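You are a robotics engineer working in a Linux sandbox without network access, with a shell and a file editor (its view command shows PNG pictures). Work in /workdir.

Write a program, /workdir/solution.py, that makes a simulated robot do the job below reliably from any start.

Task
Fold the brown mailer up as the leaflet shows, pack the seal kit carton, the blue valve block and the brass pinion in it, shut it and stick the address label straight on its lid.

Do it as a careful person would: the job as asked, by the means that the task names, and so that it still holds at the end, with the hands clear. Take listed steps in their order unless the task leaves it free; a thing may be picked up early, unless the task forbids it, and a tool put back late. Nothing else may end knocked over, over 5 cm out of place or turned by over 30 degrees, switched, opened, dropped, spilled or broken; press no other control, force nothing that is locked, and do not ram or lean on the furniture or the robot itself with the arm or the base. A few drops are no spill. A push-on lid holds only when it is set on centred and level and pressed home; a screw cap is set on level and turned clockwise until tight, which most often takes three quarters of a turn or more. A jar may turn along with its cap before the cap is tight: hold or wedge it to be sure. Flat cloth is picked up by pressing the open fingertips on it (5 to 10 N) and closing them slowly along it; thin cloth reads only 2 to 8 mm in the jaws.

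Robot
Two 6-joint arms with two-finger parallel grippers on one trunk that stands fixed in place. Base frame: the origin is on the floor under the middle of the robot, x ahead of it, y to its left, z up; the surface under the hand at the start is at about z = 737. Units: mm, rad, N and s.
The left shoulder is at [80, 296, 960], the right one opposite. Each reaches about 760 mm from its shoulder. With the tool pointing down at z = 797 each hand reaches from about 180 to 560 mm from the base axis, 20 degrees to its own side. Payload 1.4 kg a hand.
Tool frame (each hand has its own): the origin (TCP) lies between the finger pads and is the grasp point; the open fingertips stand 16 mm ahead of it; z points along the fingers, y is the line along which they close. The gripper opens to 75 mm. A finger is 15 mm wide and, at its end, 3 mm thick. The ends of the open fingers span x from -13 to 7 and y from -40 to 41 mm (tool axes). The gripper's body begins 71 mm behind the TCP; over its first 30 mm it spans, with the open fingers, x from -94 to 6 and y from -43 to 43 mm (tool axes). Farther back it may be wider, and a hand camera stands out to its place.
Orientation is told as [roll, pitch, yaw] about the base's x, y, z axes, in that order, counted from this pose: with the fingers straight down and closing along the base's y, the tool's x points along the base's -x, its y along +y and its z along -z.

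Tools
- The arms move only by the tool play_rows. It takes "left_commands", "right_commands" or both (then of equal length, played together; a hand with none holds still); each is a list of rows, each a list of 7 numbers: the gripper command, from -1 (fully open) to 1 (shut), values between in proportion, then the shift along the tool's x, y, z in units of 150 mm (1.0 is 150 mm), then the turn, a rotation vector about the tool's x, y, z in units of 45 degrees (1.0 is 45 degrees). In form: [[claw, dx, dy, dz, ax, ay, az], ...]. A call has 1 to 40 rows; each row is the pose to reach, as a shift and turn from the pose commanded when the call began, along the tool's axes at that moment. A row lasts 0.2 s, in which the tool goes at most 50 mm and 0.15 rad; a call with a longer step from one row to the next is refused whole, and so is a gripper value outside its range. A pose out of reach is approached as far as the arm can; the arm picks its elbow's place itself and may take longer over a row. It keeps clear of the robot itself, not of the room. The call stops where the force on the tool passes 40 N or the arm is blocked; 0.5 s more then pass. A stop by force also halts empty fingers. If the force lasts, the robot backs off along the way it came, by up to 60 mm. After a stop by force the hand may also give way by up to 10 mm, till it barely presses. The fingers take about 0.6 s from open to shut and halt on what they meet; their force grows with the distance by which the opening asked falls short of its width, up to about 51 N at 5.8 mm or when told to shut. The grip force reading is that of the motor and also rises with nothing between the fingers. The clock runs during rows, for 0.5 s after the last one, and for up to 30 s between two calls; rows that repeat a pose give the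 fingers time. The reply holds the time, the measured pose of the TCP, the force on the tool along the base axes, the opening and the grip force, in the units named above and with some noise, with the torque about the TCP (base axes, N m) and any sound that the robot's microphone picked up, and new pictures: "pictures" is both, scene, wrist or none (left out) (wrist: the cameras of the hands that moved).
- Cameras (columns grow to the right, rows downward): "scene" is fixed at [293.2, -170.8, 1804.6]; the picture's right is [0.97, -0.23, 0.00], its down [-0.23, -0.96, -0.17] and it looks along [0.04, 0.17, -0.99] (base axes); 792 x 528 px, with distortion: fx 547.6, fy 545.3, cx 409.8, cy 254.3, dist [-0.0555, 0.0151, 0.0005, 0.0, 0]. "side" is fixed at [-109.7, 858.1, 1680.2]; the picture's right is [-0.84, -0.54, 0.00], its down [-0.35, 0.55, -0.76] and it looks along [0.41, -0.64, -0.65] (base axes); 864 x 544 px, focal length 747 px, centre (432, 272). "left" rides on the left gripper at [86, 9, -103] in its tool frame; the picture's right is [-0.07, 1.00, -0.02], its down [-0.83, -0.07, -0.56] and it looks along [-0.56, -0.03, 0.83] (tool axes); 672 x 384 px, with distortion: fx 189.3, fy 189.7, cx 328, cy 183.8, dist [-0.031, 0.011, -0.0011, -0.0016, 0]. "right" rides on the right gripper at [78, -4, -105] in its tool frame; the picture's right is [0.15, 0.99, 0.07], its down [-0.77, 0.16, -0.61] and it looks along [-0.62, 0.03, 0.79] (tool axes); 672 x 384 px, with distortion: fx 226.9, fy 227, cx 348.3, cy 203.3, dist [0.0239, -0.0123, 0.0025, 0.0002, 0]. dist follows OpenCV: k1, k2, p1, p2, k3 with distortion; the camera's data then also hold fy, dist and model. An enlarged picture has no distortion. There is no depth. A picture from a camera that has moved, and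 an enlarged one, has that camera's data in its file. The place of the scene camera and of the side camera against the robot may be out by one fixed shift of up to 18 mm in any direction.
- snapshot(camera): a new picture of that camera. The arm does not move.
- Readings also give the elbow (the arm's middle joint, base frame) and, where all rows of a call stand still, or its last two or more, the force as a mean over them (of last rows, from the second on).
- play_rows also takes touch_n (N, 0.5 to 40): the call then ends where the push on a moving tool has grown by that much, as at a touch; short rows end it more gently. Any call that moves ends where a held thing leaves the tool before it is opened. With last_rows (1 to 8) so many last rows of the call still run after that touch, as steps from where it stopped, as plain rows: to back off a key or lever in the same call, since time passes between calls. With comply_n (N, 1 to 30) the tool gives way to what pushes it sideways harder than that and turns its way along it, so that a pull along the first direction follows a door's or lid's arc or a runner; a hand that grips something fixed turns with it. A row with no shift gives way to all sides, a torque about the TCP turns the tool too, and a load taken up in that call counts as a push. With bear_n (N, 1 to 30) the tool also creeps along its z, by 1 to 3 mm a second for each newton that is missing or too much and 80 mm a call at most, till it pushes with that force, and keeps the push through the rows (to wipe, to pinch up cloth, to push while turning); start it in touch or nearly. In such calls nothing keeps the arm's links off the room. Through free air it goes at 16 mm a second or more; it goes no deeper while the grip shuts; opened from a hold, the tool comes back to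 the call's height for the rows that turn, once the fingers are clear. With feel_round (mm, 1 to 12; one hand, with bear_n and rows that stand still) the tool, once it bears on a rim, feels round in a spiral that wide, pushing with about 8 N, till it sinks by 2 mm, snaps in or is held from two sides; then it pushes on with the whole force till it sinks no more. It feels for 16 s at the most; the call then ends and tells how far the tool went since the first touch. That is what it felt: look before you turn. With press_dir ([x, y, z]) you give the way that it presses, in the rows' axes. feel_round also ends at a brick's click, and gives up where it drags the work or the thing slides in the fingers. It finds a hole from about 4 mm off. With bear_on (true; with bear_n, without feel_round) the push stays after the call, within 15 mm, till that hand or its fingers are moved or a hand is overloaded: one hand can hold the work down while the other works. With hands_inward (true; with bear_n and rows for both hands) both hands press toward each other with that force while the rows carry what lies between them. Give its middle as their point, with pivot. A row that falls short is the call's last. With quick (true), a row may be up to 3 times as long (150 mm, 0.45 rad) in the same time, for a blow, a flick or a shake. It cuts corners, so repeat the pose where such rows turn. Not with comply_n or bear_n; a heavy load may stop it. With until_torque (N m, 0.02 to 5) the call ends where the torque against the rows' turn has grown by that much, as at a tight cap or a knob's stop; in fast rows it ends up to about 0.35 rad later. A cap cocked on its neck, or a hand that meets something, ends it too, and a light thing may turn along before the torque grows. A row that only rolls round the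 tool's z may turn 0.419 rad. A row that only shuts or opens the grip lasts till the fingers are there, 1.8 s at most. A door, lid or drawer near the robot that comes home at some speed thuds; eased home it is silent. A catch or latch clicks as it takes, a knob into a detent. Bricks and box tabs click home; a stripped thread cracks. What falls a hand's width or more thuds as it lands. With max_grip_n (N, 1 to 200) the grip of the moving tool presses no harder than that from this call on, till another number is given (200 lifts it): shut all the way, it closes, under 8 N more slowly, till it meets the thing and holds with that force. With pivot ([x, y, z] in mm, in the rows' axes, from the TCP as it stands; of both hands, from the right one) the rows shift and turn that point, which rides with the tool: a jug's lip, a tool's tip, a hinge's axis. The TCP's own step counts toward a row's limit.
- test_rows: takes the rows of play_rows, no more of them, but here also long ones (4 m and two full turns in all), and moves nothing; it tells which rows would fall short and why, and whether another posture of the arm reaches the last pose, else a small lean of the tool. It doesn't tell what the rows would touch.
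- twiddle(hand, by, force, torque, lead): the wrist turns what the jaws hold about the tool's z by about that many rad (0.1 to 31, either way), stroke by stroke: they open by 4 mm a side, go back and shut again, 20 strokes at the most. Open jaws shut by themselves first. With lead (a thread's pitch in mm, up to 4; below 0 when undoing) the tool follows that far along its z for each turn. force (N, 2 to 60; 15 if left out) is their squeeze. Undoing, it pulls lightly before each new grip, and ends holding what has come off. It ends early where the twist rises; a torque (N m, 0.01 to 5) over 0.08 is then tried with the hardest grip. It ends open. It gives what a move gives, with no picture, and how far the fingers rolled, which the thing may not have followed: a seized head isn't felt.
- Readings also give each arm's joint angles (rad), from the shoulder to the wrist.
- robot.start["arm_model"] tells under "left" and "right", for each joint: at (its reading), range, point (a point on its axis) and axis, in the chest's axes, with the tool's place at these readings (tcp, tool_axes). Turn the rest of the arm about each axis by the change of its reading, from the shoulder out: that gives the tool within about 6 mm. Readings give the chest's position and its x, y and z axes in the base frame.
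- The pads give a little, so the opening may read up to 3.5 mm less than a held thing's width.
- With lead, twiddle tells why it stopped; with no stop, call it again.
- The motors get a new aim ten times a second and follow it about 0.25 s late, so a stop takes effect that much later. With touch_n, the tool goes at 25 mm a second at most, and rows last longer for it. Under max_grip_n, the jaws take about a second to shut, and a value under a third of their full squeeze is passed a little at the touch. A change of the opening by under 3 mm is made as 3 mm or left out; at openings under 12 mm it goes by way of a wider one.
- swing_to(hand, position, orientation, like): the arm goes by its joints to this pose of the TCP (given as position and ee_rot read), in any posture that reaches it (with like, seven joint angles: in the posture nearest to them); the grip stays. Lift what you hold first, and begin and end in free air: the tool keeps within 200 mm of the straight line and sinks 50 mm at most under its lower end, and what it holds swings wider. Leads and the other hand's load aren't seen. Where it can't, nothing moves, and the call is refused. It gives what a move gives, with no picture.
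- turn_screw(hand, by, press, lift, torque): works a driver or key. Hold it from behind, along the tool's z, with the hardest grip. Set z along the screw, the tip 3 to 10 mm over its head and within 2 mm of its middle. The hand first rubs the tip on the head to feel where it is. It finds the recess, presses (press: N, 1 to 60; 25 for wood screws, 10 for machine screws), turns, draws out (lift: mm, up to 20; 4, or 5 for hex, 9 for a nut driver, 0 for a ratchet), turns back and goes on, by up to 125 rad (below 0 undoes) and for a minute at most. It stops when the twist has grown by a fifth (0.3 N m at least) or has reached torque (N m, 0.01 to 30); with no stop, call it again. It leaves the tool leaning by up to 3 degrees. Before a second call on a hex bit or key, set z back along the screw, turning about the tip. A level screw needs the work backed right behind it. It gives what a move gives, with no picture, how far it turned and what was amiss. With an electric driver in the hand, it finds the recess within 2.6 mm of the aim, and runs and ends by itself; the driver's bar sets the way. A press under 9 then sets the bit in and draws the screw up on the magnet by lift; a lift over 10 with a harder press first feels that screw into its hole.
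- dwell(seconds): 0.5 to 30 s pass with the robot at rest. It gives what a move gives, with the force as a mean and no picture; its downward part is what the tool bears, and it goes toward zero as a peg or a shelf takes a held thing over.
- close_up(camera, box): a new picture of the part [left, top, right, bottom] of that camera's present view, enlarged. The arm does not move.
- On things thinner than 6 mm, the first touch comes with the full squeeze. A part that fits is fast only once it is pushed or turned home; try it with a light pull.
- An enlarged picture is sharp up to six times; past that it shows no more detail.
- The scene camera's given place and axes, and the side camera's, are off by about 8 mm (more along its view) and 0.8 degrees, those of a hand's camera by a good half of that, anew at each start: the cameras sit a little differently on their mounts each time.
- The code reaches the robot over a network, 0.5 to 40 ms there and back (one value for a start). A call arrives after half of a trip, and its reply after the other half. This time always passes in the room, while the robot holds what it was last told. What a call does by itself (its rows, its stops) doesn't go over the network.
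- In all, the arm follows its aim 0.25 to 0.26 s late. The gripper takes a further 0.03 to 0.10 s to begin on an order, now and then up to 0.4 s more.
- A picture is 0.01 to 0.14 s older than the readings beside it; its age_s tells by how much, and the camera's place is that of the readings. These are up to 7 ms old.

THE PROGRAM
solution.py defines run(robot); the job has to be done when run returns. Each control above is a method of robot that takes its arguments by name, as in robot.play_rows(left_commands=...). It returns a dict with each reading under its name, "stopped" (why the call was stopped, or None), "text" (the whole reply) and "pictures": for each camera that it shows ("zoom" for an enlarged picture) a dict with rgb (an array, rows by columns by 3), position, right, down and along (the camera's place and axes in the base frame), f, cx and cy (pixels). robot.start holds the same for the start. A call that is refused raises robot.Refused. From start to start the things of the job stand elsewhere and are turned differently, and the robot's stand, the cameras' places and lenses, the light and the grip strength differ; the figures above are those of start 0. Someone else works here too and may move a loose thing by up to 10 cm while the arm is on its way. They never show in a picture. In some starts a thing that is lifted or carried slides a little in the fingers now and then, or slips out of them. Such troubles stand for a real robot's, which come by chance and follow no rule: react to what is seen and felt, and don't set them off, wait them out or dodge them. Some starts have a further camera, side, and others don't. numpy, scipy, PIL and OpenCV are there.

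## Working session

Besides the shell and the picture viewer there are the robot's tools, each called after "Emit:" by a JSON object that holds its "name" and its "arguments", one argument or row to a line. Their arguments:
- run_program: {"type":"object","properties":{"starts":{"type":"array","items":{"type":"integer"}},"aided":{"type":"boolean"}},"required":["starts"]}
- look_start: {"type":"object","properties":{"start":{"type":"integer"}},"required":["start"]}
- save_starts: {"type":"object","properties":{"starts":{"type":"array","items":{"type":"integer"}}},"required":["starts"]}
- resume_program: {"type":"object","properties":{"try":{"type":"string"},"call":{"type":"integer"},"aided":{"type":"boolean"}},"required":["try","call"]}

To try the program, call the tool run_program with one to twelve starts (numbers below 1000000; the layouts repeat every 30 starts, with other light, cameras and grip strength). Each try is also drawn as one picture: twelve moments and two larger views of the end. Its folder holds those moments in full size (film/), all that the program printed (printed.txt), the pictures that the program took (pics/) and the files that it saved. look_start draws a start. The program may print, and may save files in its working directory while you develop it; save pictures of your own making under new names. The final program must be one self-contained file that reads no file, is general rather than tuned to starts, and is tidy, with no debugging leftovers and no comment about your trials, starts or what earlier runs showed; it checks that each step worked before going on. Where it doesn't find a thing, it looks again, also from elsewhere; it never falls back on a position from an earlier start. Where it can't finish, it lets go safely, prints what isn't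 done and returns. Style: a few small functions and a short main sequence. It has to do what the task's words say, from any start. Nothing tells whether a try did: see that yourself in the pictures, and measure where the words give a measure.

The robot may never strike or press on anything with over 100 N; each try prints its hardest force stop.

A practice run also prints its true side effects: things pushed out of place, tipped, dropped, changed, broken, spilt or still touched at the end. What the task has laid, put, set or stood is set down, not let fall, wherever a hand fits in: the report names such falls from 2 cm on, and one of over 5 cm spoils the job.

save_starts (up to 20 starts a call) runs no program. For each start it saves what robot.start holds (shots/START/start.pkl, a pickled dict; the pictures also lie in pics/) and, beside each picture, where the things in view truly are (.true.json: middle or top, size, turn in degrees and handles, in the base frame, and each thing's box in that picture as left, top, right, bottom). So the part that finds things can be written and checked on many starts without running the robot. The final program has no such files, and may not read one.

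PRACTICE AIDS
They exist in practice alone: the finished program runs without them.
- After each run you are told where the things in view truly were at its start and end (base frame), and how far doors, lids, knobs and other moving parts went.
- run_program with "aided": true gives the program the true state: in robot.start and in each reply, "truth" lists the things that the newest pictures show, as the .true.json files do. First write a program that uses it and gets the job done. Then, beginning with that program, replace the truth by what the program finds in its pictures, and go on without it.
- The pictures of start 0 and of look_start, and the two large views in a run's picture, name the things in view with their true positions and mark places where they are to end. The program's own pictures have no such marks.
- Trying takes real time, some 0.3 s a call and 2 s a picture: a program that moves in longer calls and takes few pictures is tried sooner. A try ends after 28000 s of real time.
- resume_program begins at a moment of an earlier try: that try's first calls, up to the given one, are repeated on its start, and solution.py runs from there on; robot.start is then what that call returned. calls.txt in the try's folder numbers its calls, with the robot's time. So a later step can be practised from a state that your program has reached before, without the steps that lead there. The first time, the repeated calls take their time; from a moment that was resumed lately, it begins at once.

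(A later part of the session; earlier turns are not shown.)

```bash
cd /workdir && ls && ls runs | tail -20
```

```text
__pycache__
ba.py
bends.py
cal0.py
cal1.py
dry.py
ed.py
errs.pkl
exp
feas.py
feas2.py
final.py
fit0.py
geo.py
kin0.py
labels.pkl
labs.py
last
lay.py
lg
lim.py
mk
mkfinal
mont.py
off.py
old
pics
plans.py
plans.txt
plans2.py
rolls.py
runs
scan
shifts.pkl
shots
sm
solution.py
src
start0
t.py
t1.py
t2.py
t3.py
t4.py
t5.py
t6.py
t7.py
tab.py
tops.pkl
var.py
vset.py
why.py
090_start114
090_start201
090_start86
090_start94
090_start98
091_start98
092_start98
093_start98
094_start107
094_start108
094_start109
094_start110
094_start112
094_start113
094_start117
094_start118
094_start119
094_start150
094_start201
094_start98
```

```bash
cd /workdir && cat src/find.py
```

```text
# ---------------------------------------------------------------- finding the things

LOOKS = [((0, 60, 120), -Z, Y - X), ((40, 190, 50), (0, -0.1, -1), -X), ((0, 120, 60), (0, -1.2, -1), -X),
         ((60, 60, 50), (0.6, -0.3, -1), -X), ((20, 40, 50), (0.6, -0.4, -1), Y), ((-90, 70, 50), -Z, Y),
         ((-60, 200, 100), -Z, Y - X)]


def seek(bench, name):
    """Looks for a thing all over the table, if need be with the hands' cameras too. Returns its place and heading."""
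    bench.park()
    depth = 760 if name in PARTS else 650
    wanted = PATTERNS.get(name) or bench.box.pattern(), vec(780 - depth / 2, 80, bench.box.pose[2]), depth, 1420
    found = [spot(bench.overview(), *wanted)]
    for hand, x, y in (bench.left, 390, 340), (bench.left, 280, 520), (bench.right, 390, -380):
        if found[-1][0] < 0.42:
            bench.swing(hand, vec(x, y, 950), DOWN)
            found.append(spot(bench.view(hand), *wanted))
            bench.park(hand)
    score, place, heading = max(found, key=lambda f: f[0])
    spotted(bench, name, score, place, heading, len(found))  #DEV
    bench.expect(score > 0.32, f"the {name} is not to be seen")
    return place, heading


def calibrate(bench, around):
    """Learns where the hands and the cameras truly are, from pictures of the flat blank taken around a given pose."""
    views = {hand: [] for hand in bench.hands}
    for hand in bench.hands:
        bench.go(hand, to(gap=75))
        for p, pointing, camera_side in LOOKS:
            p, R = around.placed(hand.sign, p, attitude(pointing, camera_side))[:2]
            if room(bench.blocks, hand.sign, *hand.aim_for(p, R, 0 * X), 75) > 6:
                with suppress(Failed):
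                    bench.travel(hand, p, R)
                    views[hand].append(bench.view(hand))
        bench.park(hand)
    everything = sum(views.values(), [bench.overview(bench.box(90, 0, 0), 330)])
    keep(bench, *everything)  #DEV
    if not bench.scene_error.any():
        bench.scene_error[:3] = rough_shift(everything[1:], bench.box)
        bench.box.pose[:3] += bench.scene_error[:3]
    unknowns = [(bench.box.pose, (30, 30, 10, 5)), (bench.scene_error, SCENE_SPREAD)] + [(hand.error, ARM_SPREAD) for hand in views]
    count = align(everything, bench.box, unknowns, 40, [match_fingertips(v) for v in views.values()])
    calibrated(bench, count, len(everything))  #DEV
    if count < 200 * len(everything):
        for error, _ in unknowns[1:]:
            error[:] = 0
        raise Failed("the cameras do not agree on where the mailer lies")


def map_table(bench):
    """The bare top is what has the table's smoothly changing colour and hangs together with the mailer's place."""
    view, grid = bench.overview(), TABLE + bench.box.pose[2] * Z
    rgb, colour, (x, y, _) = sample(view.rgb, view.pixels(grid)), table_colour(view, grid), np.moveaxis(grid / 500, -1, 0)
    terms = np.dstack([x ** 0, x, y, x * x, x * y, y * y])
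    for limit in 0.5, 0.4, 0.35:
        top = contrast(rgb, colour)[..., 3] < limit
        colour = (terms @ np.linalg.lstsq(terms[top], rgb[top], rcond=None)[0]).clip(0)
    card = covered(bench.box.faces(), bench.box(1e4 * Z), grid.reshape(-1, 3)).reshape(top.shape)
    parts = [np.linalg.norm(grid - place, axis=-1) < 55 for place, _ in bench.parts.values()]
    top = ndimage.median_filter(top, 5) | ndimage.binary_dilation(card, iterations=2) | np.any(parts, axis=0)
    cores = ndimage.label(ndimage.distance_transform_edt(top) > 10)[0]
    top = ndimage.distance_transform_edt(cores != np.median(cores[card & (cores > 0)])) <= 10
    top |= card | ndimage.binary_closing(top, iterations=4)
    bench.free_top = 5 * (ndimage.distance_transform_edt(top) - ndimage.distance_transform_edt(~top))
    save(np.nan_to_num(np.where((abs(bench.free_top) < 6)[..., None], (255, 0, 0), rgb))[::-1, ::-1].astype(np.uint8))  #DEV


def fit_label(view, label):
    """Fits the label's outline to a picture, from several headings."""
    tries = [Label(*label.pose + (0, 0, 0, turn)) for turn in (0, -12, 12, -24, 24)]
    label.pose = max(tries, key=lambda each: align([view], each, [(each.pose, (8, 8, 0, 5))], 14)).pose


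def find_label(bench):
    place, heading = seek(bench, "label")
    label = bench.label
    label.pose[:] = *place + 75 * Z, heading
    fit_label(bench.overview(label.pose[:3], 160), label)
    spotted(bench, 'label', 1, label.pose[:3], label.pose[3], 0)  #DEV
    bench.blocks = [*BODY, (label.pose[:3] + 23 * toward(X, Y, label.pose[3]) - 75 * Z, label.pose[3], (71, 60, 75))]


def survey(bench):
    place, heading = seek(bench, "mailer")
    bench.box = Mailer(*place, heading)
    calibrate(bench, Mailer(380, 0, 820, 0))
    find_label(bench)
    for _ in range(2):
        if label_grip(bench, (-1, 1))[1] < 5:
            nudge_feeder(bench)
    bench.label.camera_side = label_grip(bench, (-1, 1))[0][1]
    bench.parts = {name: seek(bench, name) for name in PARTS}
    map_table(bench)


# ---------------------------------------------------------------- making room

def apart(a, b):
    """How far poses of the mailer are from each other, in mm at its flaps."""
    return np.sqrt((a - b) ** 2 @ vec(1, 1, 0, 9))


class Need:
    """The space that one way of doing a step takes around the mailer, and the place chosen for it."""

    def __init__(self, bench, box, action):
        rehearsal = Rehearsal(bench, box)
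        action(rehearsal)
        self.action, self.fold, self.poses = action, rehearsal.box.fold, list(rehearsal.poses.values())
        grid = box(ground(100 * X, 480, 480, 60).reshape(-1, 3))
        self.outline = box.local(np.vstack([rim(box)[0], grid[covered(box.faces(), box(1e4 * Z), grid)]])) * LEVEL
        self.place = None

    def room(self, bench, places):
        least, R = self.spare(bench, places) / 2, np.array([spin(heading * Z) for heading in places[:, 3]])
        for sign, p, axes, gap in self.poses:
            fit = least > -15
            least[fit] = np.minimum(least[fit], room(bench.blocks, sign, places[fit, :3] + R[fit] @ p, R[fit] @ axes, gap))
        return least

    def spare(self, bench, places):
        """How far the outline stays from what is in its way. It may hang over the table's near edge."""
        spokes = np.array([self.outline @ spin(heading * Z).T for heading in places[:, 3]])
        edge, overhang = places[:, None, :3] + spokes, (0.3 + abs(self.outline @ Y) / 500) * (67 - spokes @ X).clip(0)
        return np.minimum((bench.inland(edge) + overhang).min(1), outside(edge, *bench.blocks[-1]))

    def route(self, bench, start):
        """Poses from `start` to the chosen place, each moved aside as far as the outline needs."""
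        aside = np.array([(x, y, 0, 0) for x in range(-120, 41, 8) for y in range(-80, 81, 16)])
        poses = np.linspace(start, self.place, int(apart(start, self.place) / 20) + 3)[1:]
        poses[:, 2] = start[2]
        for pose in poses[:-1]:
            pose += aside[(self.spare(bench, pose + aside).clip(None, 6) - np.linalg.norm(aside, axis=1) / 3).argmax()]
        return poses


def make_plan(bench):
    """Chooses how each step is done and where the mailer lies for it, so that the hands have room and it is seldom moved."""
    z, options = bench.box.pose[2], {}
    places = np.array([(x, y, z, h) for x in range(290, 451, 10) for y in range(-100, 221, 20) for h in range(-40, 36, 5)])
    box, cost = Mailer(390, 0, z, 0), apart(places, bench.box.pose) / 100

    def trips(place):
        return apart(places, place) / 40 + 2 * (places != place).any(1)

    for name, (_, _, ways) in STEPS.items():
        needs = [Need(bench, box, way) for way in ways]
        rooms = np.array([need.room(bench, places) for need in needs])
        cost = [(trips(place) + cost).min() for place in places] + 10 * np.exp(-rooms.max(0) / 3) + (apart(places, box.pose) / 180) ** 2
        options[name], box.fold = (needs, rooms, cost), needs[0].fold
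    best = cost.argmin()
    for name, (needs, rooms, cost) in reversed(options.items()):
        best = (trips(places[best]) + cost).argmin()
        bench.plan = {name: needs[rooms[:, best].clip(None, 10).argmax()], **bench.plan}
        bench.plan[name].place = places[best]
        bench.plan[name].note = f'{rooms[:, best].max():.0f}' + 'abcd'[rooms[:, best].clip(None, 10).argmax()] * (len(rooms) > 1)  #DEV
    planned(bench)  #DEV


def make_room(bench, name):
    """Slides the mailer to the place chosen for a step, unless it lies well enough."""
    need, slide = bench.plan[name], STEPS[name][0]
    for slack in 2, 2, 2.5, 3, 4, 6:
        here, there = need.room(bench, np.array([bench.box.pose, need.place]))
        if apart(bench.box.pose, need.place) < (32 if here > min(there - slack, 5) else 2.5 * slack):
            return
        bench.park()
        slide(bench, [pose for pose in need.route(bench, bench.box.pose) if abs(pose[3] - bench.box.pose[3]) < 42])
        bench.locate()
    raise Failed("the mailer does not slide to where there is room")


def drag(bench, route, grip=vec(10, 140, 3)):
    """Presses a fingertip of each hand on the mailer and slides it along. The fingers go a quarter farther, as they creep on the card."""
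    box, heading = bench.box, (bench.box.pose[3] + route[-1][3]) / 2
    stops = [box] + [Mailer(*box.pose + 1.25 * (pose - box.pose)) for pose in route]
    askew = spin(-heading * Z) * (0.87, 0.87, 1) if abs(heading) > 32 else np.eye(3)

    def stroke(choice):
        p, R = choice
        return [to(box(p + 40 * Z), R, 0), *landing(box(p), 8),
                *(to(b(p), force=3 * unit(b(p) - a(p)) - 8 * Z, speed=300) for a, b in zip(stops, stops[1:]))]

    strokes = {}
    for hand in bench.hands:
        p = askew @ (grip * (1, hand.sign, 1))
        out = unit((box(p) - shoulder(hand.sign)) * LEVEL)
        choices = [(p + ahead * X, attitude(k * out - Z - 0.2 * hand.sign * Y, side))
                   for ahead in (0, 35) for side in (-X, hand.sign * np.cross(Z, out)) for k in (0, 0.3, 0.6)]
        strokes[hand] = stroke(bench.easiest(hand, choices, stroke)[0])
        bench.travel(hand, *strokes[hand][0][:2])
    bench.move({hand: path[:4] for hand, path in strokes.items()})
    bench.move({hand: path[4:] for hand, path in strokes.items()})
    state(bench, 'drag')  #DEV
    for _ in range(2):
        bench.move({hand: [to(hand.p + (path[-1][0] - hand.at).clip(-8, 8) * LEVEL, force=None)] for hand, path in strokes.items()})
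    state(bench, 'drag')  #DEV
    bench.move({hand: [to(hand.at, force=-8 * Z), to(), to(hand.at + 20 * Z)] for hand in strokes})
    box.pose[:] = route[-1]
    bench.retreat()
```

```bash
cd /workdir && ls runs/094_start110 runs/094_start110/pics | head -60; grep -n -i "spot\|RETR\|nudge\|refus" runs/094_start110/log.txt | cut -c1-250 | head -30; cat src/label.py
```

```text
runs/094_start110:
calls.txt
ck_bearL.pkl
ck_bearR.pkl
ck_bend.pkl
ck_block.pkl
ck_carton.pkl
ck_earL.pkl
ck_earR.pkl
ck_end.pkl
ck_front.pkl
ck_label.pkl
ck_layout.pkl
ck_pinion.pkl
ck_rollL.pkl
ck_rollR.pkl
ck_rub.pkl
ck_setup.pkl
ck_shut.pkl
ck_survey.pkl
film
film.png
k01.pkl
k02.pkl
k03.pkl
k04.pkl
k05.pkl
k06.pkl
k07.pkl
k08.pkl
k09.pkl
k10.pkl
k11.pkl
k12.pkl
k13.pkl
k14.pkl
k15.pkl
k16.pkl
k17.pkl
k18.pkl
k19.pkl
k20.pkl
k21.pkl
k22.pkl
k23.pkl
k24.pkl
k25.pkl
k26.pkl
k27.pkl
k28.pkl
k29.pkl
k30.pkl
k31.pkl
k32.pkl
k33.pkl
k34.pkl
k35.pkl
k36.pkl
k37.pkl
k38.pkl
6:RETRY Failed(Refused('it found no way there; nothing moved')) survey:877 nudge_feeder:1540 travel:700 swing:253 swing:251
13:RETRY Failed(Refused('it found no way there; nothing moved')) survey:877 nudge_feeder:1540 travel:700 swing:253 swing:251


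# ---------------------------------------------------------------- the label

def peeling(label, pitch, side):
    """The near finger bends the overhanging end of the label up against the far one; then the hand peels it off."""
    way = toward(X, Y, label.pose[3])
    R, wide = attitude(toward(way, -Z, pitch), side * np.cross(Z, way)), min(20 / np.cos(np.radians(pitch)), 75)

    def lifting(angle, reach, gap, wait=0):
        return to(label.pose[:3] - 14 * way + reach * toward(-way, Z, angle) - 10 * R[:, 2] / R[2, 2] + finger(R, gap, way), R, gap, speed=15, wait=wait)

    start, shut = lifting(0, 45, wide), lifting(40, 34, 0, 1)
    off = shut[0] + 78 * (way + toward(-way, Z, pitch))
    return [to(start[0] - 20 * R[:, 2] + 65 * Z, R, wide), to(start[0] - 20 * R[:, 2], speed=70, wait=0.4), start,
            lifting(0, 32, wide), lifting(18, 31, wide), lifting(36, 31, wide, 0.4), shut,
            to(off, speed=22), to(off - 25 * R[:, 2] + 25 * Z, speed=30)]


def label_grip(bench, sides):
    """The pitch of the hand that takes the label and the side that its camera is on; and the room that they leave it."""
    grips = [(pitch, side) for side in sides for pitch in (45, 50, 55, 40, 60, 65, 35, 70)]
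    return bench.easiest(bench.right, grips, lambda grip: peeling(bench.label, *grip), 7, BODY)


def nudge_feeder(bench):
    """Eases the feeder off and round by a corner, so that a hand fits in between the label and the robot."""
    hand, axes, side = bench.right, spin(bench.label.pose[3] * Z), -np.copysign(1, bench.label.pose[3])
    face, way = bench.label.pose[:3] + axes @ (-27, 50 * side, -28), axes[:, 0]
    bench.go(hand, to(gap=0))
    bench.travel(hand, face - 10 * way + 60 * Z, axes @ attitude((0.15, 0, -1), -side * Y))
    bench.go(hand, to(face - 10 * way, speed=50), to(face + 15 * way, speed=30))
    while (hand.at - face) @ way < 18 and hand.push @ way < 22:
        bench.go(hand, to(force=max(hand.push @ way + 1, 6) * way))
        state(bench, 'nudge')  #DEV
    bench.go(hand, to(face - 3 * way), to(face - 3 * way + 60 * Z))
    find_label(bench)


def on_feeder(view, label):
    """The label is lighter than the table, and the bare feeder darker."""
    face = ground(10 * X, 60, 50, 3) @ spin(label.pose[3] * Z).T + label.pose[:3]
    table = table_colour(view, ground(label.pose[:3] - 75 * Z, 400, 400, 10))
    log('  feeder', np.nanmedian(sample(view.light, view.pixels(face))) / table.mean())  #DEV
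    return np.nanmedian(sample(view.light, view.pixels(face))) > 0.85 * table.mean()


def peel_label(bench):
    find_label(bench)
    hand, label = bench.right, bench.label
    bench.expect(on_feeder(bench.overview(), label), "there is no label on the feeder")
    path = peeling(label, *label_grip(bench, [label.camera_side])[0])
    log('grip', label_grip(bench, [label.camera_side]))  #DEV
    bench.travel(hand, *path[0][:2])
    bench.go(hand, *path[:3])
    short = bench.settle(hand)
    state(bench, 'start')  #DEV
    bench.go(hand, *((p + short, *rest) for p, *rest in path[3:]))
    state(bench, 'peeled')  #DEV
    bench.expect(not on_feeder(bench.view(hand), label), "the label has stayed on the feeder")


def stick_label(bench):
    hand, presser, far = bench.right, bench.left, vec(46, 0, 75)
    R = attitude(toward(X, -Z, 30), Y * bench.label.camera_side * hand.sign)
    bench.reach(hand, far + (-60, 0, 90), R)
    bench.work(hand, to(far + 81 * toward(-X, Z, 47) + 8 * Z, speed=50))
    short = bench.settle(hand) @ bench.box.R * (1, hand.sign, 1)
    state(bench, 'over')  #DEV
    length, aside = bench.free_end(hand)
    for a, slack in (47, 0), (30, 0), (15, -1), (4, -2):
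        bench.work(hand, to(far + short - hand.sign * aside * Y + (length + slack) * toward(-X, Z, a), speed=30))
        state(bench, a)  #DEV
    R = attitude((0, -0.6, -1), Y)
    bench.reach(presser, vec(25, 60, 170), R)
    bench.work(presser, to((25, 0, 100), gap=0), *landing(vec(25, 0, 75), 6))
    state(bench, 'press')  #DEV
    bench.go(hand, to(hand.p + finger(hand.R, 16, Z), gap=16, wait=0.6))
    state(bench, 'open')  #DEV
    for _ in range(3):
        bench.go(hand, to(hand.p - 15 * bench.box.R[:, 0], speed=20))
        state(bench, 'out')  #DEV
    bench.go(hand, to(hand.p + 40 * Z))
    bench.park(hand)
    let_go(bench, presser)


def rub_label(bench):
    hand = bench.left
    bench.reach(hand, vec(43, 10, 128), attitude((0, -0.6, -1), Y))
    for x in 43, 27, 11, -5, -21, -37:
        bench.work(hand, to(gap=0), *landing(vec(x, 0, 74), 6), to(force=-6 * Z), to((x, 0, 84)))
    leave(bench, hand, to((0, 50, 130)))


def check_label(bench):
    """Measures the pale patch on the lid."""
    bench.park()
    bench.locate()
    middle, size, turn = cv2.minAreaRect(bench.pale(ground(75 * Z, 124, 170, 1))[:, :2].astype("f"))
    log('  pale', np.round(middle, 1), np.round(size), round((turn + 45) % 90 - 45, 1))  #DEV
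    bench.expect(np.allclose(sorted(size), (64, 96), atol=10), "the whole label is not to be seen on the lid")
    bench.expect(abs((turn + 45) % 90 - 45) < 6 and np.hypot(*middle) < 15, "the label is not straight and in the middle")
```

```bash
cd /workdir && cat src/main.py src/dev.py; cat mkfinal
```

```text
# ---------------------------------------------------------------- the job

SIDES = "right", "left"

# For each step: how the mailer is slid to its place, what is fetched for it, and the ways of doing it.
STEPS = {
    "raise the front wall": (drag, None, [partial(raise_front, side=side) for side in SIDES]),
    "bend the front wall": (drag, None, [partial(bend_front, side=side, y=y) for y in (42, 80) for side in SIDES]),
    **{f"fold the {side} front ear": (shift, None, [partial(fold_front_ear, side=side)]) for side in SIDES[::-1]},
    **{f"fold the {side} back ear": (shift, None, [partial(fold_back_ear, side=side)]) for side in SIDES},
    "roll the left wall": (shift, None, [partial(first_side, ahead=ahead) for ahead in (0, 30, 60)]),
    "roll the right wall": (shift, None, [second_side]),
    **{"pack the " + name: (shift, partial(fetch, name=name), [partial(stow, name=name)]) for name in PARTS},
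    "shut the lid": (shift, None, [shut_lid]),
    "stick the label on": (partial(drag, grip=vec(0, 85, 75)), peel_label, [stick_label]),
    "rub the label down": (partial(drag, grip=vec(0, 85, 75)), None, [rub_label])}


def lay_out(bench):
    """Brings the flat blank to its first place, and has a closer look at it there."""
    clear_parts(bench)
    bench.park()
    bench.locate()
    make_room(bench, next(iter(STEPS)))
    calibrate(bench, bench.box)


def carry_out(bench, name):
    get = STEPS[name][1]
    bench.locate()
    make_room(bench, name)
    if get:
        get(bench)
        bench.locate()
    bench.plan[name].action(bench)
    bench.check_folds()
    del bench.plan[name]


def persist(bench, step):
    """Does a step. If it fails, the hands back off and it is begun anew from how the mailer lies then."""
    before = deepcopy(bench.box.fold)
    for _ in range(2):
        try:  #DEV
            return step(bench)  #DEV
        except Failed as e:  #DEV
            failure(bench, 'RETRY', e)  #DEV
        #FINAL with suppress(Failed):
        #FINAL     return step(bench)
        bench.retreat()
        bench.box.fold = deepcopy(before)
    step(bench)


def run(robot):
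    bench = Bench(robot)
    job = {"find the things": survey, "plan the work": make_plan, "lay the blank out": lay_out,
           **{name: partial(carry_out, name=name) for name in STEPS}, "check the label": check_label}
    try:
        for name in list(job):
            persist(bench, job[name])
            del job[name]
    except Failed as trouble:
        print(f"Stopped: {trouble}. Not done: {', '.join(job)}.")
        with suppress(Failed):
            bench.retreat()


import time, json, pickle, base64, zlib
np.set_printoptions(precision=1, suppress=True, linewidth=200)
RETRUE = True; TRUTH = {}; LAST = {}; CAMS = {}; NPIC = [0]; CALLS = [0]; REPLY = [None]; SOUNDS = []
def log(*a):
    with open('log.txt', 'a') as f: print(*a, file=f)
def short(n): return ''.join(w[0] for w in n.replace('brown mailer ', '').split()).upper()
class Spy:
    def __init__(s, robot):
        s.robot, s.start, s.Refused = robot, robot.start, robot.Refused; s.see(robot.start)
    def see(s, r):
        TRUTH.update({t['name']: t for t in r.get('truth', [])})
        if 't' in r: REPLY[0] = r
        SOUNDS.extend(l for l in r.get('text', '').split('\n') if 'sound' in l.lower() or 'click' in l or 'thud' in l)
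        return r
    def __getattr__(s, n):
        def call(**k):
            r = getattr(s.robot, n)(**k); CALLS[0] += 1
            return s.see(r)
        return call
def true_box():
    m = TRUTH['brown mailer']
    return Mailer(m['centre'][0], m['centre'][1], m['centre'][2] - 1.5, m['yaw'] + 90)
def state(A, tag=''):
    if isinstance(A, Rehearsal): return
    m = TRUTH.get('brown mailer', {})
    loc = A.box.local if A.box else (lambda p: p)
    f = lambda v: ','.join(f'{x:.0f}' for x in v)
    items = {h.side[0]: f"({f(loc(h.at))} e {f(loc(h.p)-loc(h.at))} w{h.width:.0f} F{','.join(f'{x:.1f}' for x in (h.force@A.box.R if A.box else h.force))} N{np.linalg.norm(REPLY[0][h.side+'_ft_force']):.0f})" for h in A.hands}
    for h in A.hands:
        if np.abs(h.at - LAST.get(h.side, 0)).max() < 1.5 and np.abs(h.p - LAST.get(h.side + 'p', 0)).max() < .1: del items[h.side[0]]
        else: LAST[h.side] = h.at; LAST[h.side + 'p'] = h.p
    if m:
        now = np.r_[m['centre'], m['yaw'] + 90, m['tilt']]
        if np.abs(now - LAST.get('m', 0)).max() > 1.5: items['box'] = f(now); LAST['m'] = now
    for k in 'carton', 'block', 'pinion', 'label':
        if NAMES[k] in TRUTH:
            t = TRUTH[NAMES[k]]; now = np.r_[t['centre'], t['yaw'], t['tilt']]
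            if np.abs(now - LAST.setdefault('@' + k, now)).max() > 1.5: p, h = gauge(now[:3], now[3]); items[k] = f(np.r_[loc(p), h - A.box.pose[3], now[4]]); LAST['@' + k] = now
    items.update({short(n): round(t['now']) for n, t in sorted(TRUTH.items()) if 'now' in t and abs(t['now'] - LAST.get(short(n), 0)) > 1.5})
    log(f"[{tag}] {REPLY[0].get('t'):.0f}", ' '.join(f'{k}={v}' for k, v in items.items()), *SOUNDS); SOUNDS.clear()
    LAST.update(items)
def proj(c, P):
    d = np.atleast_2d(P) - c['position']; z = d @ c['along']
    return np.c_[c['cx'] + c['f'] * (d @ c['right']) / z, c['cy'] + c['f'] * (d @ c['down']) / z]
def shot(A, tag='', p=(0, 0, 60), size=260, cam='side'):
    if isinstance(A, Rehearsal): return
    p = A.box(p)
    if cam not in A.robot.start['pictures']: cam = 'scene'
    c = A.robot.start['pictures'][cam]; u = proj(c, p)[0]; r = size * c['f'] / ((p - c['position']) @ c['along']); H, W = c['rgb'].shape[:2]
    box = [int(max(0, u[0] - r)), int(max(0, u[1] - r * .63)), int(min(W, u[0] + r)), int(min(H, u[1] + r * .63))]
    rgb = A.robot.snapshot(camera=cam)['pictures'][cam]['rgb'] if cam in ('left', 'right') else A.robot.close_up(camera=cam, box=box)['pictures']['zoom']['rgb']
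    save(rgb, tag)
def save(rgb, tag=''):
    im = np.ascontiguousarray(rgb[:, :, ::-1]); NPIC[0] += 1
    cv2.putText(im, tag, (5, 50), 0, 0.9, (0, 0, 255), 2)
    cv2.imwrite(f's{NPIC[0]:02d}.jpg', im)
def overlay(view, thing, tag=''):
    im = view.data['rgb'].copy()
    for c, _ in thing.faces():
        P = np.vstack([np.linspace(a, b, 12) for a, b in zip(c, np.roll(c, -1, 0))])
        cv2.polylines(im, [(view.pixels(P) * 16).astype(np.int32)], True, (255, 0, 0), 1, cv2.LINE_AA, 4)
    save(im, tag)
def freeze(o):
    if isinstance(o, (Mailer, Label, Need)): return ('@' + type(o).__name__, freeze(o.__dict__))
    if callable(o): return ('#', o.func.__name__, o.keywords) if isinstance(o, partial) else ('#', o.__name__, {})
    return {k: freeze(v) for k, v in o.items()} if isinstance(o, dict) else o
def thaw(o):
    if isinstance(o, tuple) and isinstance(o[0], str) and o[0][0] == '@':
        n = object.__new__(globals()[o[0][1:]]); n.__dict__.update(thaw(o[1])); return n
    if isinstance(o, tuple) and isinstance(o[0], str) and o[0] == '#': return partial(globals()[o[1]], **o[2])
    return {k: thaw(v) for k, v in o.items()} if isinstance(o, dict) else o
NAMES = dict(mailer='brown mailer', label='address label', carton='seal kit carton', block='blue valve block', pinion='brass pinion')
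GAUGE = []; NK = [0]
def gauge(p, h=0):
    if not GAUGE: return np.array(p, float), h
    T, E = Mailer(*GAUGE[0]), Mailer(*GAUGE[1]); return E(T.local(np.array(p))), h + E.pose[3] - T.pose[3]
def keep(A, *views):
    NK[0] += 1
    if 'DRY' not in globals(): pickle.dump(dict(views=[(v.data, v.hand and v.hand.side, v.reading) for v in views], err={h.side: h.error for h in A.hands}, se=A.scene_error, box=freeze(A.box), truth=TRUTH, gauge=GAUGE, parts=A.parts), open(f'k{NK[0]:02d}.pkl', 'wb'))
def spotted(A, name, score, place, heading, n):
    t = TRUTH.get(NAMES[name]); e = ''
    if t: p, h = gauge(t['centre'], t['yaw']); e = f"err {(place - p)[:2]} {(heading - h + 90) % 360 - 180 if name in ('label', 'mailer') else (heading - h + 90) % 180 - 90:.0f}"
    log(f'  {name} {score:.2f} n{n} {place[:2].round()} {heading:.0f} {e}')
def located(A, view, count, box):
    e = ''
    if TRUTH: T = true_box(); e = f"err {(box.pose - np.append(*gauge(T.pose[:3], T.pose[3])))[[0, 1, 3]]}"
    log(f'  loc k{NK[0]} {count:.2f} {box.pose[[0, 1, 3]].round()} {e}', *(f'{short(k)}={v[0]:.0f}' for k, v in box.fold.items() if v % 90))
    if count < .7: overlay(view, box, f'k{NK[0]}')
def calibrated(A, count, n):
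    if TRUTH: GAUGE[:] = true_box().pose, A.box.pose.copy()
    log('  cal', count, n, A.box.pose, TRUTH and GAUGE[1] - GAUGE[0], A.scene_error, *(h.error[:6] for h in A.hands))
def planned(A):
    out, last = [], None
    for n in A.plan.values():
        at = '(%.0f,%.0f,%.0f)' % tuple(n.place[[0, 1, 3]]); out += [at] * (at != last) + [n.note]; last = at
    log('plan', *out)
def verdict(A):
    if not TRUTH: return
    T = true_box(); L = TRUTH['address label']
    log('VERDICT label', T.local(np.array(L['centre'])), (L['yaw'] + 90 - T.pose[3] + 90) % 180 - 90, L['tilt'], 'lid', T.local(np.array(TRUTH.get('brown mailer lid', L)['centre'])), *(f"{short(n)}={t['now']:.0f}" for n, t in sorted(TRUTH.items()) if 'now' in t and abs(t['now'] - 90) > 3))
def checkpoint(A, name):
    cams = {k: dict(c, rgb=c['rgb'].shape) for k, c in A.robot.start['pictures'].items()}
    rest = freeze({k: v for k, v in A.__dict__.items() if k not in ('robot', 'hands', 'left', 'right', 'heard')})
    open(f'ck_{name}.pkl', 'wb').write(zlib.compress(pickle.dumps(dict(call=CALLS[0], hands=[h.__dict__ for h in A.hands], rest=rest, cams=cams, truth=TRUTH, gauge=GAUGE))))
    log(f'== {name} call {CALLS[0]}')
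def run(robot):
    import traceback
    robot = Spy(robot); A = Bench(robot); names = [n for n, _ in STAGES]; first = 0
    if RESUME:
        d = pickle.loads(zlib.decompress(base64.b64decode(RESUME[1]))); first = names.index(RESUME[0]); CALLS[0] = d['call']
        for h, s in zip(A.hands, d['hands']): h.__dict__.update(s)
        A.__dict__.update(thaw(d['rest'])); TRUTH.update(d['truth']); GAUGE[:] = d['gauge']
        robot.start = dict(robot.start, pictures={k: dict(c, rgb=np.zeros(c['rgb'], np.uint8)) for k, c in d['cams'].items()})
    try:
        for name, step in STAGES[first:]:
            checkpoint(A, name)
            if name == STOP: break
            step(A); state(A, name + ' done')
    except Exception as e:
        failure(A, 'EXC', e)
def failure(A, kind, e):
    import traceback
    log(kind, repr(e)[:130], *[f'{f.name}:{f.lineno}' for f in traceback.extract_tb(e.__traceback__) if f.name not in ('run', 'persist', 'work', 'go', 'move', 'play', 'note', 'expect', '<lambda>')]); state(A, 'exc')
    log(*[l for l in REPLY[0]['text'].split('\n') if 'reach' in l]); shot(A, kind)
STAGES = [('survey', lambda A: persist(A, survey)), ('setup', make_plan), ('layout', lambda A: persist(A, lay_out))] + [(k, lambda A, n=n: persist(A, partial(carry_out, name=n))) for k, n in zip('front bend earL earR bearR bearL rollL rollR carton block pinion shut label rub'.split(), STEPS)] + [('end', lambda A: (A.park(), A.robot.snapshot(camera='scene'), verdict(A), shot(A, 'end', (0, 0, 74), 150), check_label(A)))]
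def wrench(A, h, about):
    q = joints(h.sign, *h.reading); P, W = chain(h.sign, q)
    w = np.linalg.solve(np.c_[np.cross(W, h.reading[0] - P), W], (joints(h.sign, *h.aim) - q) * STIFFNESS)
    return w[:3] @ A.box.R, (w[3:] + np.cross(h.at - A.box(about), w[:3])) @ A.box.R
def tipshot(A, h, tag='', r=70):
    c = A.robot.snapshot(camera=h.side)['pictures'][h.side]; u = proj(c, h.reading[0])[0]
    save(A.robot.close_up(camera=h.side, box=[int(u[0] - r), int(u[1] - r * .6), int(u[0] + r), int(u[1] + r * .6)])['pictures']['zoom']['rgb'], tag)
#!/usr/bin/env python3
import re,os
os.chdir('/workdir')
s='"""Folds the mailer, packs the three parts in it, shuts it and sticks the address label on its lid."""\n'
s+=''.join(open(f'src/{n}.py').read() for n in 'kin motion model vision bench find fold pack shut label main'.split())
s=''.join(l.replace('#FINAL ','') for l in s.splitlines(True) if not l.rstrip().endswith('#DEV'))
open('solution.py','w').write(s); open('final.py','w').write(s); compile(s,'solution.py','exec')
assert not re.search(r'(?<![.\w])(log|state|shot|keep|save|spotted|located)\(',s)
print(len(s.splitlines()),'lines; longest',max(map(len,s.splitlines()))); os.system('date')
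```

```bash
cd /workdir && head -30 runs/094_start110/log.txt | cut -c1-250; head -60 runs/094_start110/calls.txt | cut -c1-160; ls runs/094_start110/*.jpg
```

```text
== survey call 0
  mailer 0.79 n1 [ 415. -137.] -14 err [ 0.8 -6.2] -1
  cal 4296 13 [ 409.6 -130.5  742.5  -13.5] [-4.4  0.5  6.  -0.5] [ -3.2   4.6 -16.6  -0.1  -0.2   0.3] [-1.   0.1  0.1 -1.9  0.8  1.7] [-0.   0.1  0.7  1.8 -0.4  0.4]
  label 0.54 n1 [ 430. -542.] 64 err [12.1 -5.4] 63
  label 1.00 n0 [ 432. -543.] 91 err [14.  -6.3] 89
RETRY Failed(Refused('it found no way there; nothing moved')) survey:877 nudge_feeder:1540 travel:700 swing:253 swing:251
[exc] 35 l=(-555,557,216 e 0,-0,1 w75 F0.2,0.0,1.0 N1) r=(-44,-268,199 e -4,0,-1 w0 F-0.3,-0.1,-1.2 N1) box=414,-131,738,-13,0

  mailer 0.80 n1 [ 412. -129.] -14 err [2.  1.3] -0
  cal 4361 14 [ 411.4 -130.   740.6  -13.5] [-2.6  1.   4.1 -0.5] [ -5.6   4.5 -19.4  -0.1  -0.4   0.3] [-0.9  0.3  0.2 -2.1  0.7  1.7] [-0.2  0.7  0.4  1.3 -0.2  0.4]
  label 0.54 n1 [ 432. -540.] 64 err [11.5 -4.3] 62
  label 1.00 n0 [ 434. -542.] 91 err [13.6 -5.8] 89
RETRY Failed(Refused('it found no way there; nothing moved')) survey:877 nudge_feeder:1540 travel:700 swing:253 swing:251
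[exc] 74 

  mailer 0.80 n1 [ 415. -129.] -14 err [3.4 0.8] -1
  cal 4268 13 [ 410.7 -131.3  742.4  -13.5] [-3.3 -0.3  5.9 -0.5] [ -9.5   3.2 -18.4  -0.1  -0.5   0.3] [-0.9  0.4 -0.  -1.9  0.8  1.8] [-0.2  0.4  0.5  2.  -0.3  0.4]
  label 0.77 n1 [ 419. -535.] 4 err [-0.4  2.6] 2
  label 1.00 n0 [ 417. -535.] 1 err [-2.5  2.1] -1
  carton 0.69 n1 [453. 308.] 4 err [ 3.6 -2.4] -2
  block 0.83 n1 [612. 103.] 14 err [ 0.8 -3. ] 0
  pinion 0.79 n1 [466. 184.] 6 err [ 2.1 -2.8] 56
[survey done] 100 r=(-303,-492,217 e -1,-1,1 w75 F0.1,0.3,0.2 N2)
== setup call 116
plan (400,-20,5) 15a 22a 29 29 9 17 12a 21 28 28 29 (430,0,0) 10 (440,0,15) 7 30
[setup done] 100 
== layout call 116
  pinion 0.74 n-1 [462. 182.] 42 err [-1.9 -5.8] -88
[grip] 149 l=(-19,318,2 e -3,-0,-1 w32 F-0.3,-0.0,0.5 N2)
aside pinion [470.  400.  742.4] 89.0
1 1.6 s swing_to
2 3.8 s swing_to
3 3.8 s snapshot
4 5.0 s play_rows
5 7.1 s swing_to
6 7.1 s snapshot
7 8.1 s swing_to
8 8.1 s snapshot
9 9.2 s swing_to
10 9.2 s snapshot
11 10.4 s swing_to
12 10.4 s snapshot
13 11.4 s swing_to
14 11.4 s snapshot
15 12.5 s swing_to
16 12.5 s snapshot
17 14.6 s swing_to
18 15.4 s play_rows
19 17.4 s swing_to
20 17.4 s snapshot
21 18.4 s swing_to
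22 18.4 s snapshot
23 19.4 s swing_to
24 19.5 s snapshot
25 20.7 s swing_to
26 20.7 s snapshot
27 21.8 s swing_to
28 21.8 s snapshot
29 22.8 s swing_to
30 22.8 s snapshot
31 25.0 s swing_to
32 25.0 s close_up
33 29.0 s snapshot
34 30.8 s close_up
35 33.6 s play_rows
36 35.3 s swing_to
37 35.3 s close_up
38 37.9 s play_rows
39 38.6 s play_rows
40 40.2 s swing_to
41 40.2 s snapshot
42 41.6 s play_rows
43 43.6 s swing_to
44 43.6 s snapshot
45 44.6 s swing_to
46 44.6 s snapshot
47 45.7 s swing_to
48 45.7 s snapshot
49 47.0 s swing_to
50 47.0 s snapshot
51 48.0 s swing_to
52 48.0 s snapshot
53 49.0 s swing_to
54 49.0 s snapshot
55 51.1 s swing_to
56 52.9 s play_rows
57 55.2 s swing_to
58 55.2 s snapshot
59 56.2 s swing_to
60 56.2 s snapshot
runs/094_start110/s01.jpg
runs/094_start110/s02.jpg
runs/094_start110/s03.jpg
runs/094_start110/s04.jpg
runs/094_start110/s05.jpg
runs/094_start110/s06.jpg
runs/094_start110/s07.jpg
runs/094_start110/s08.jpg
runs/094_start110/s09.jpg
```

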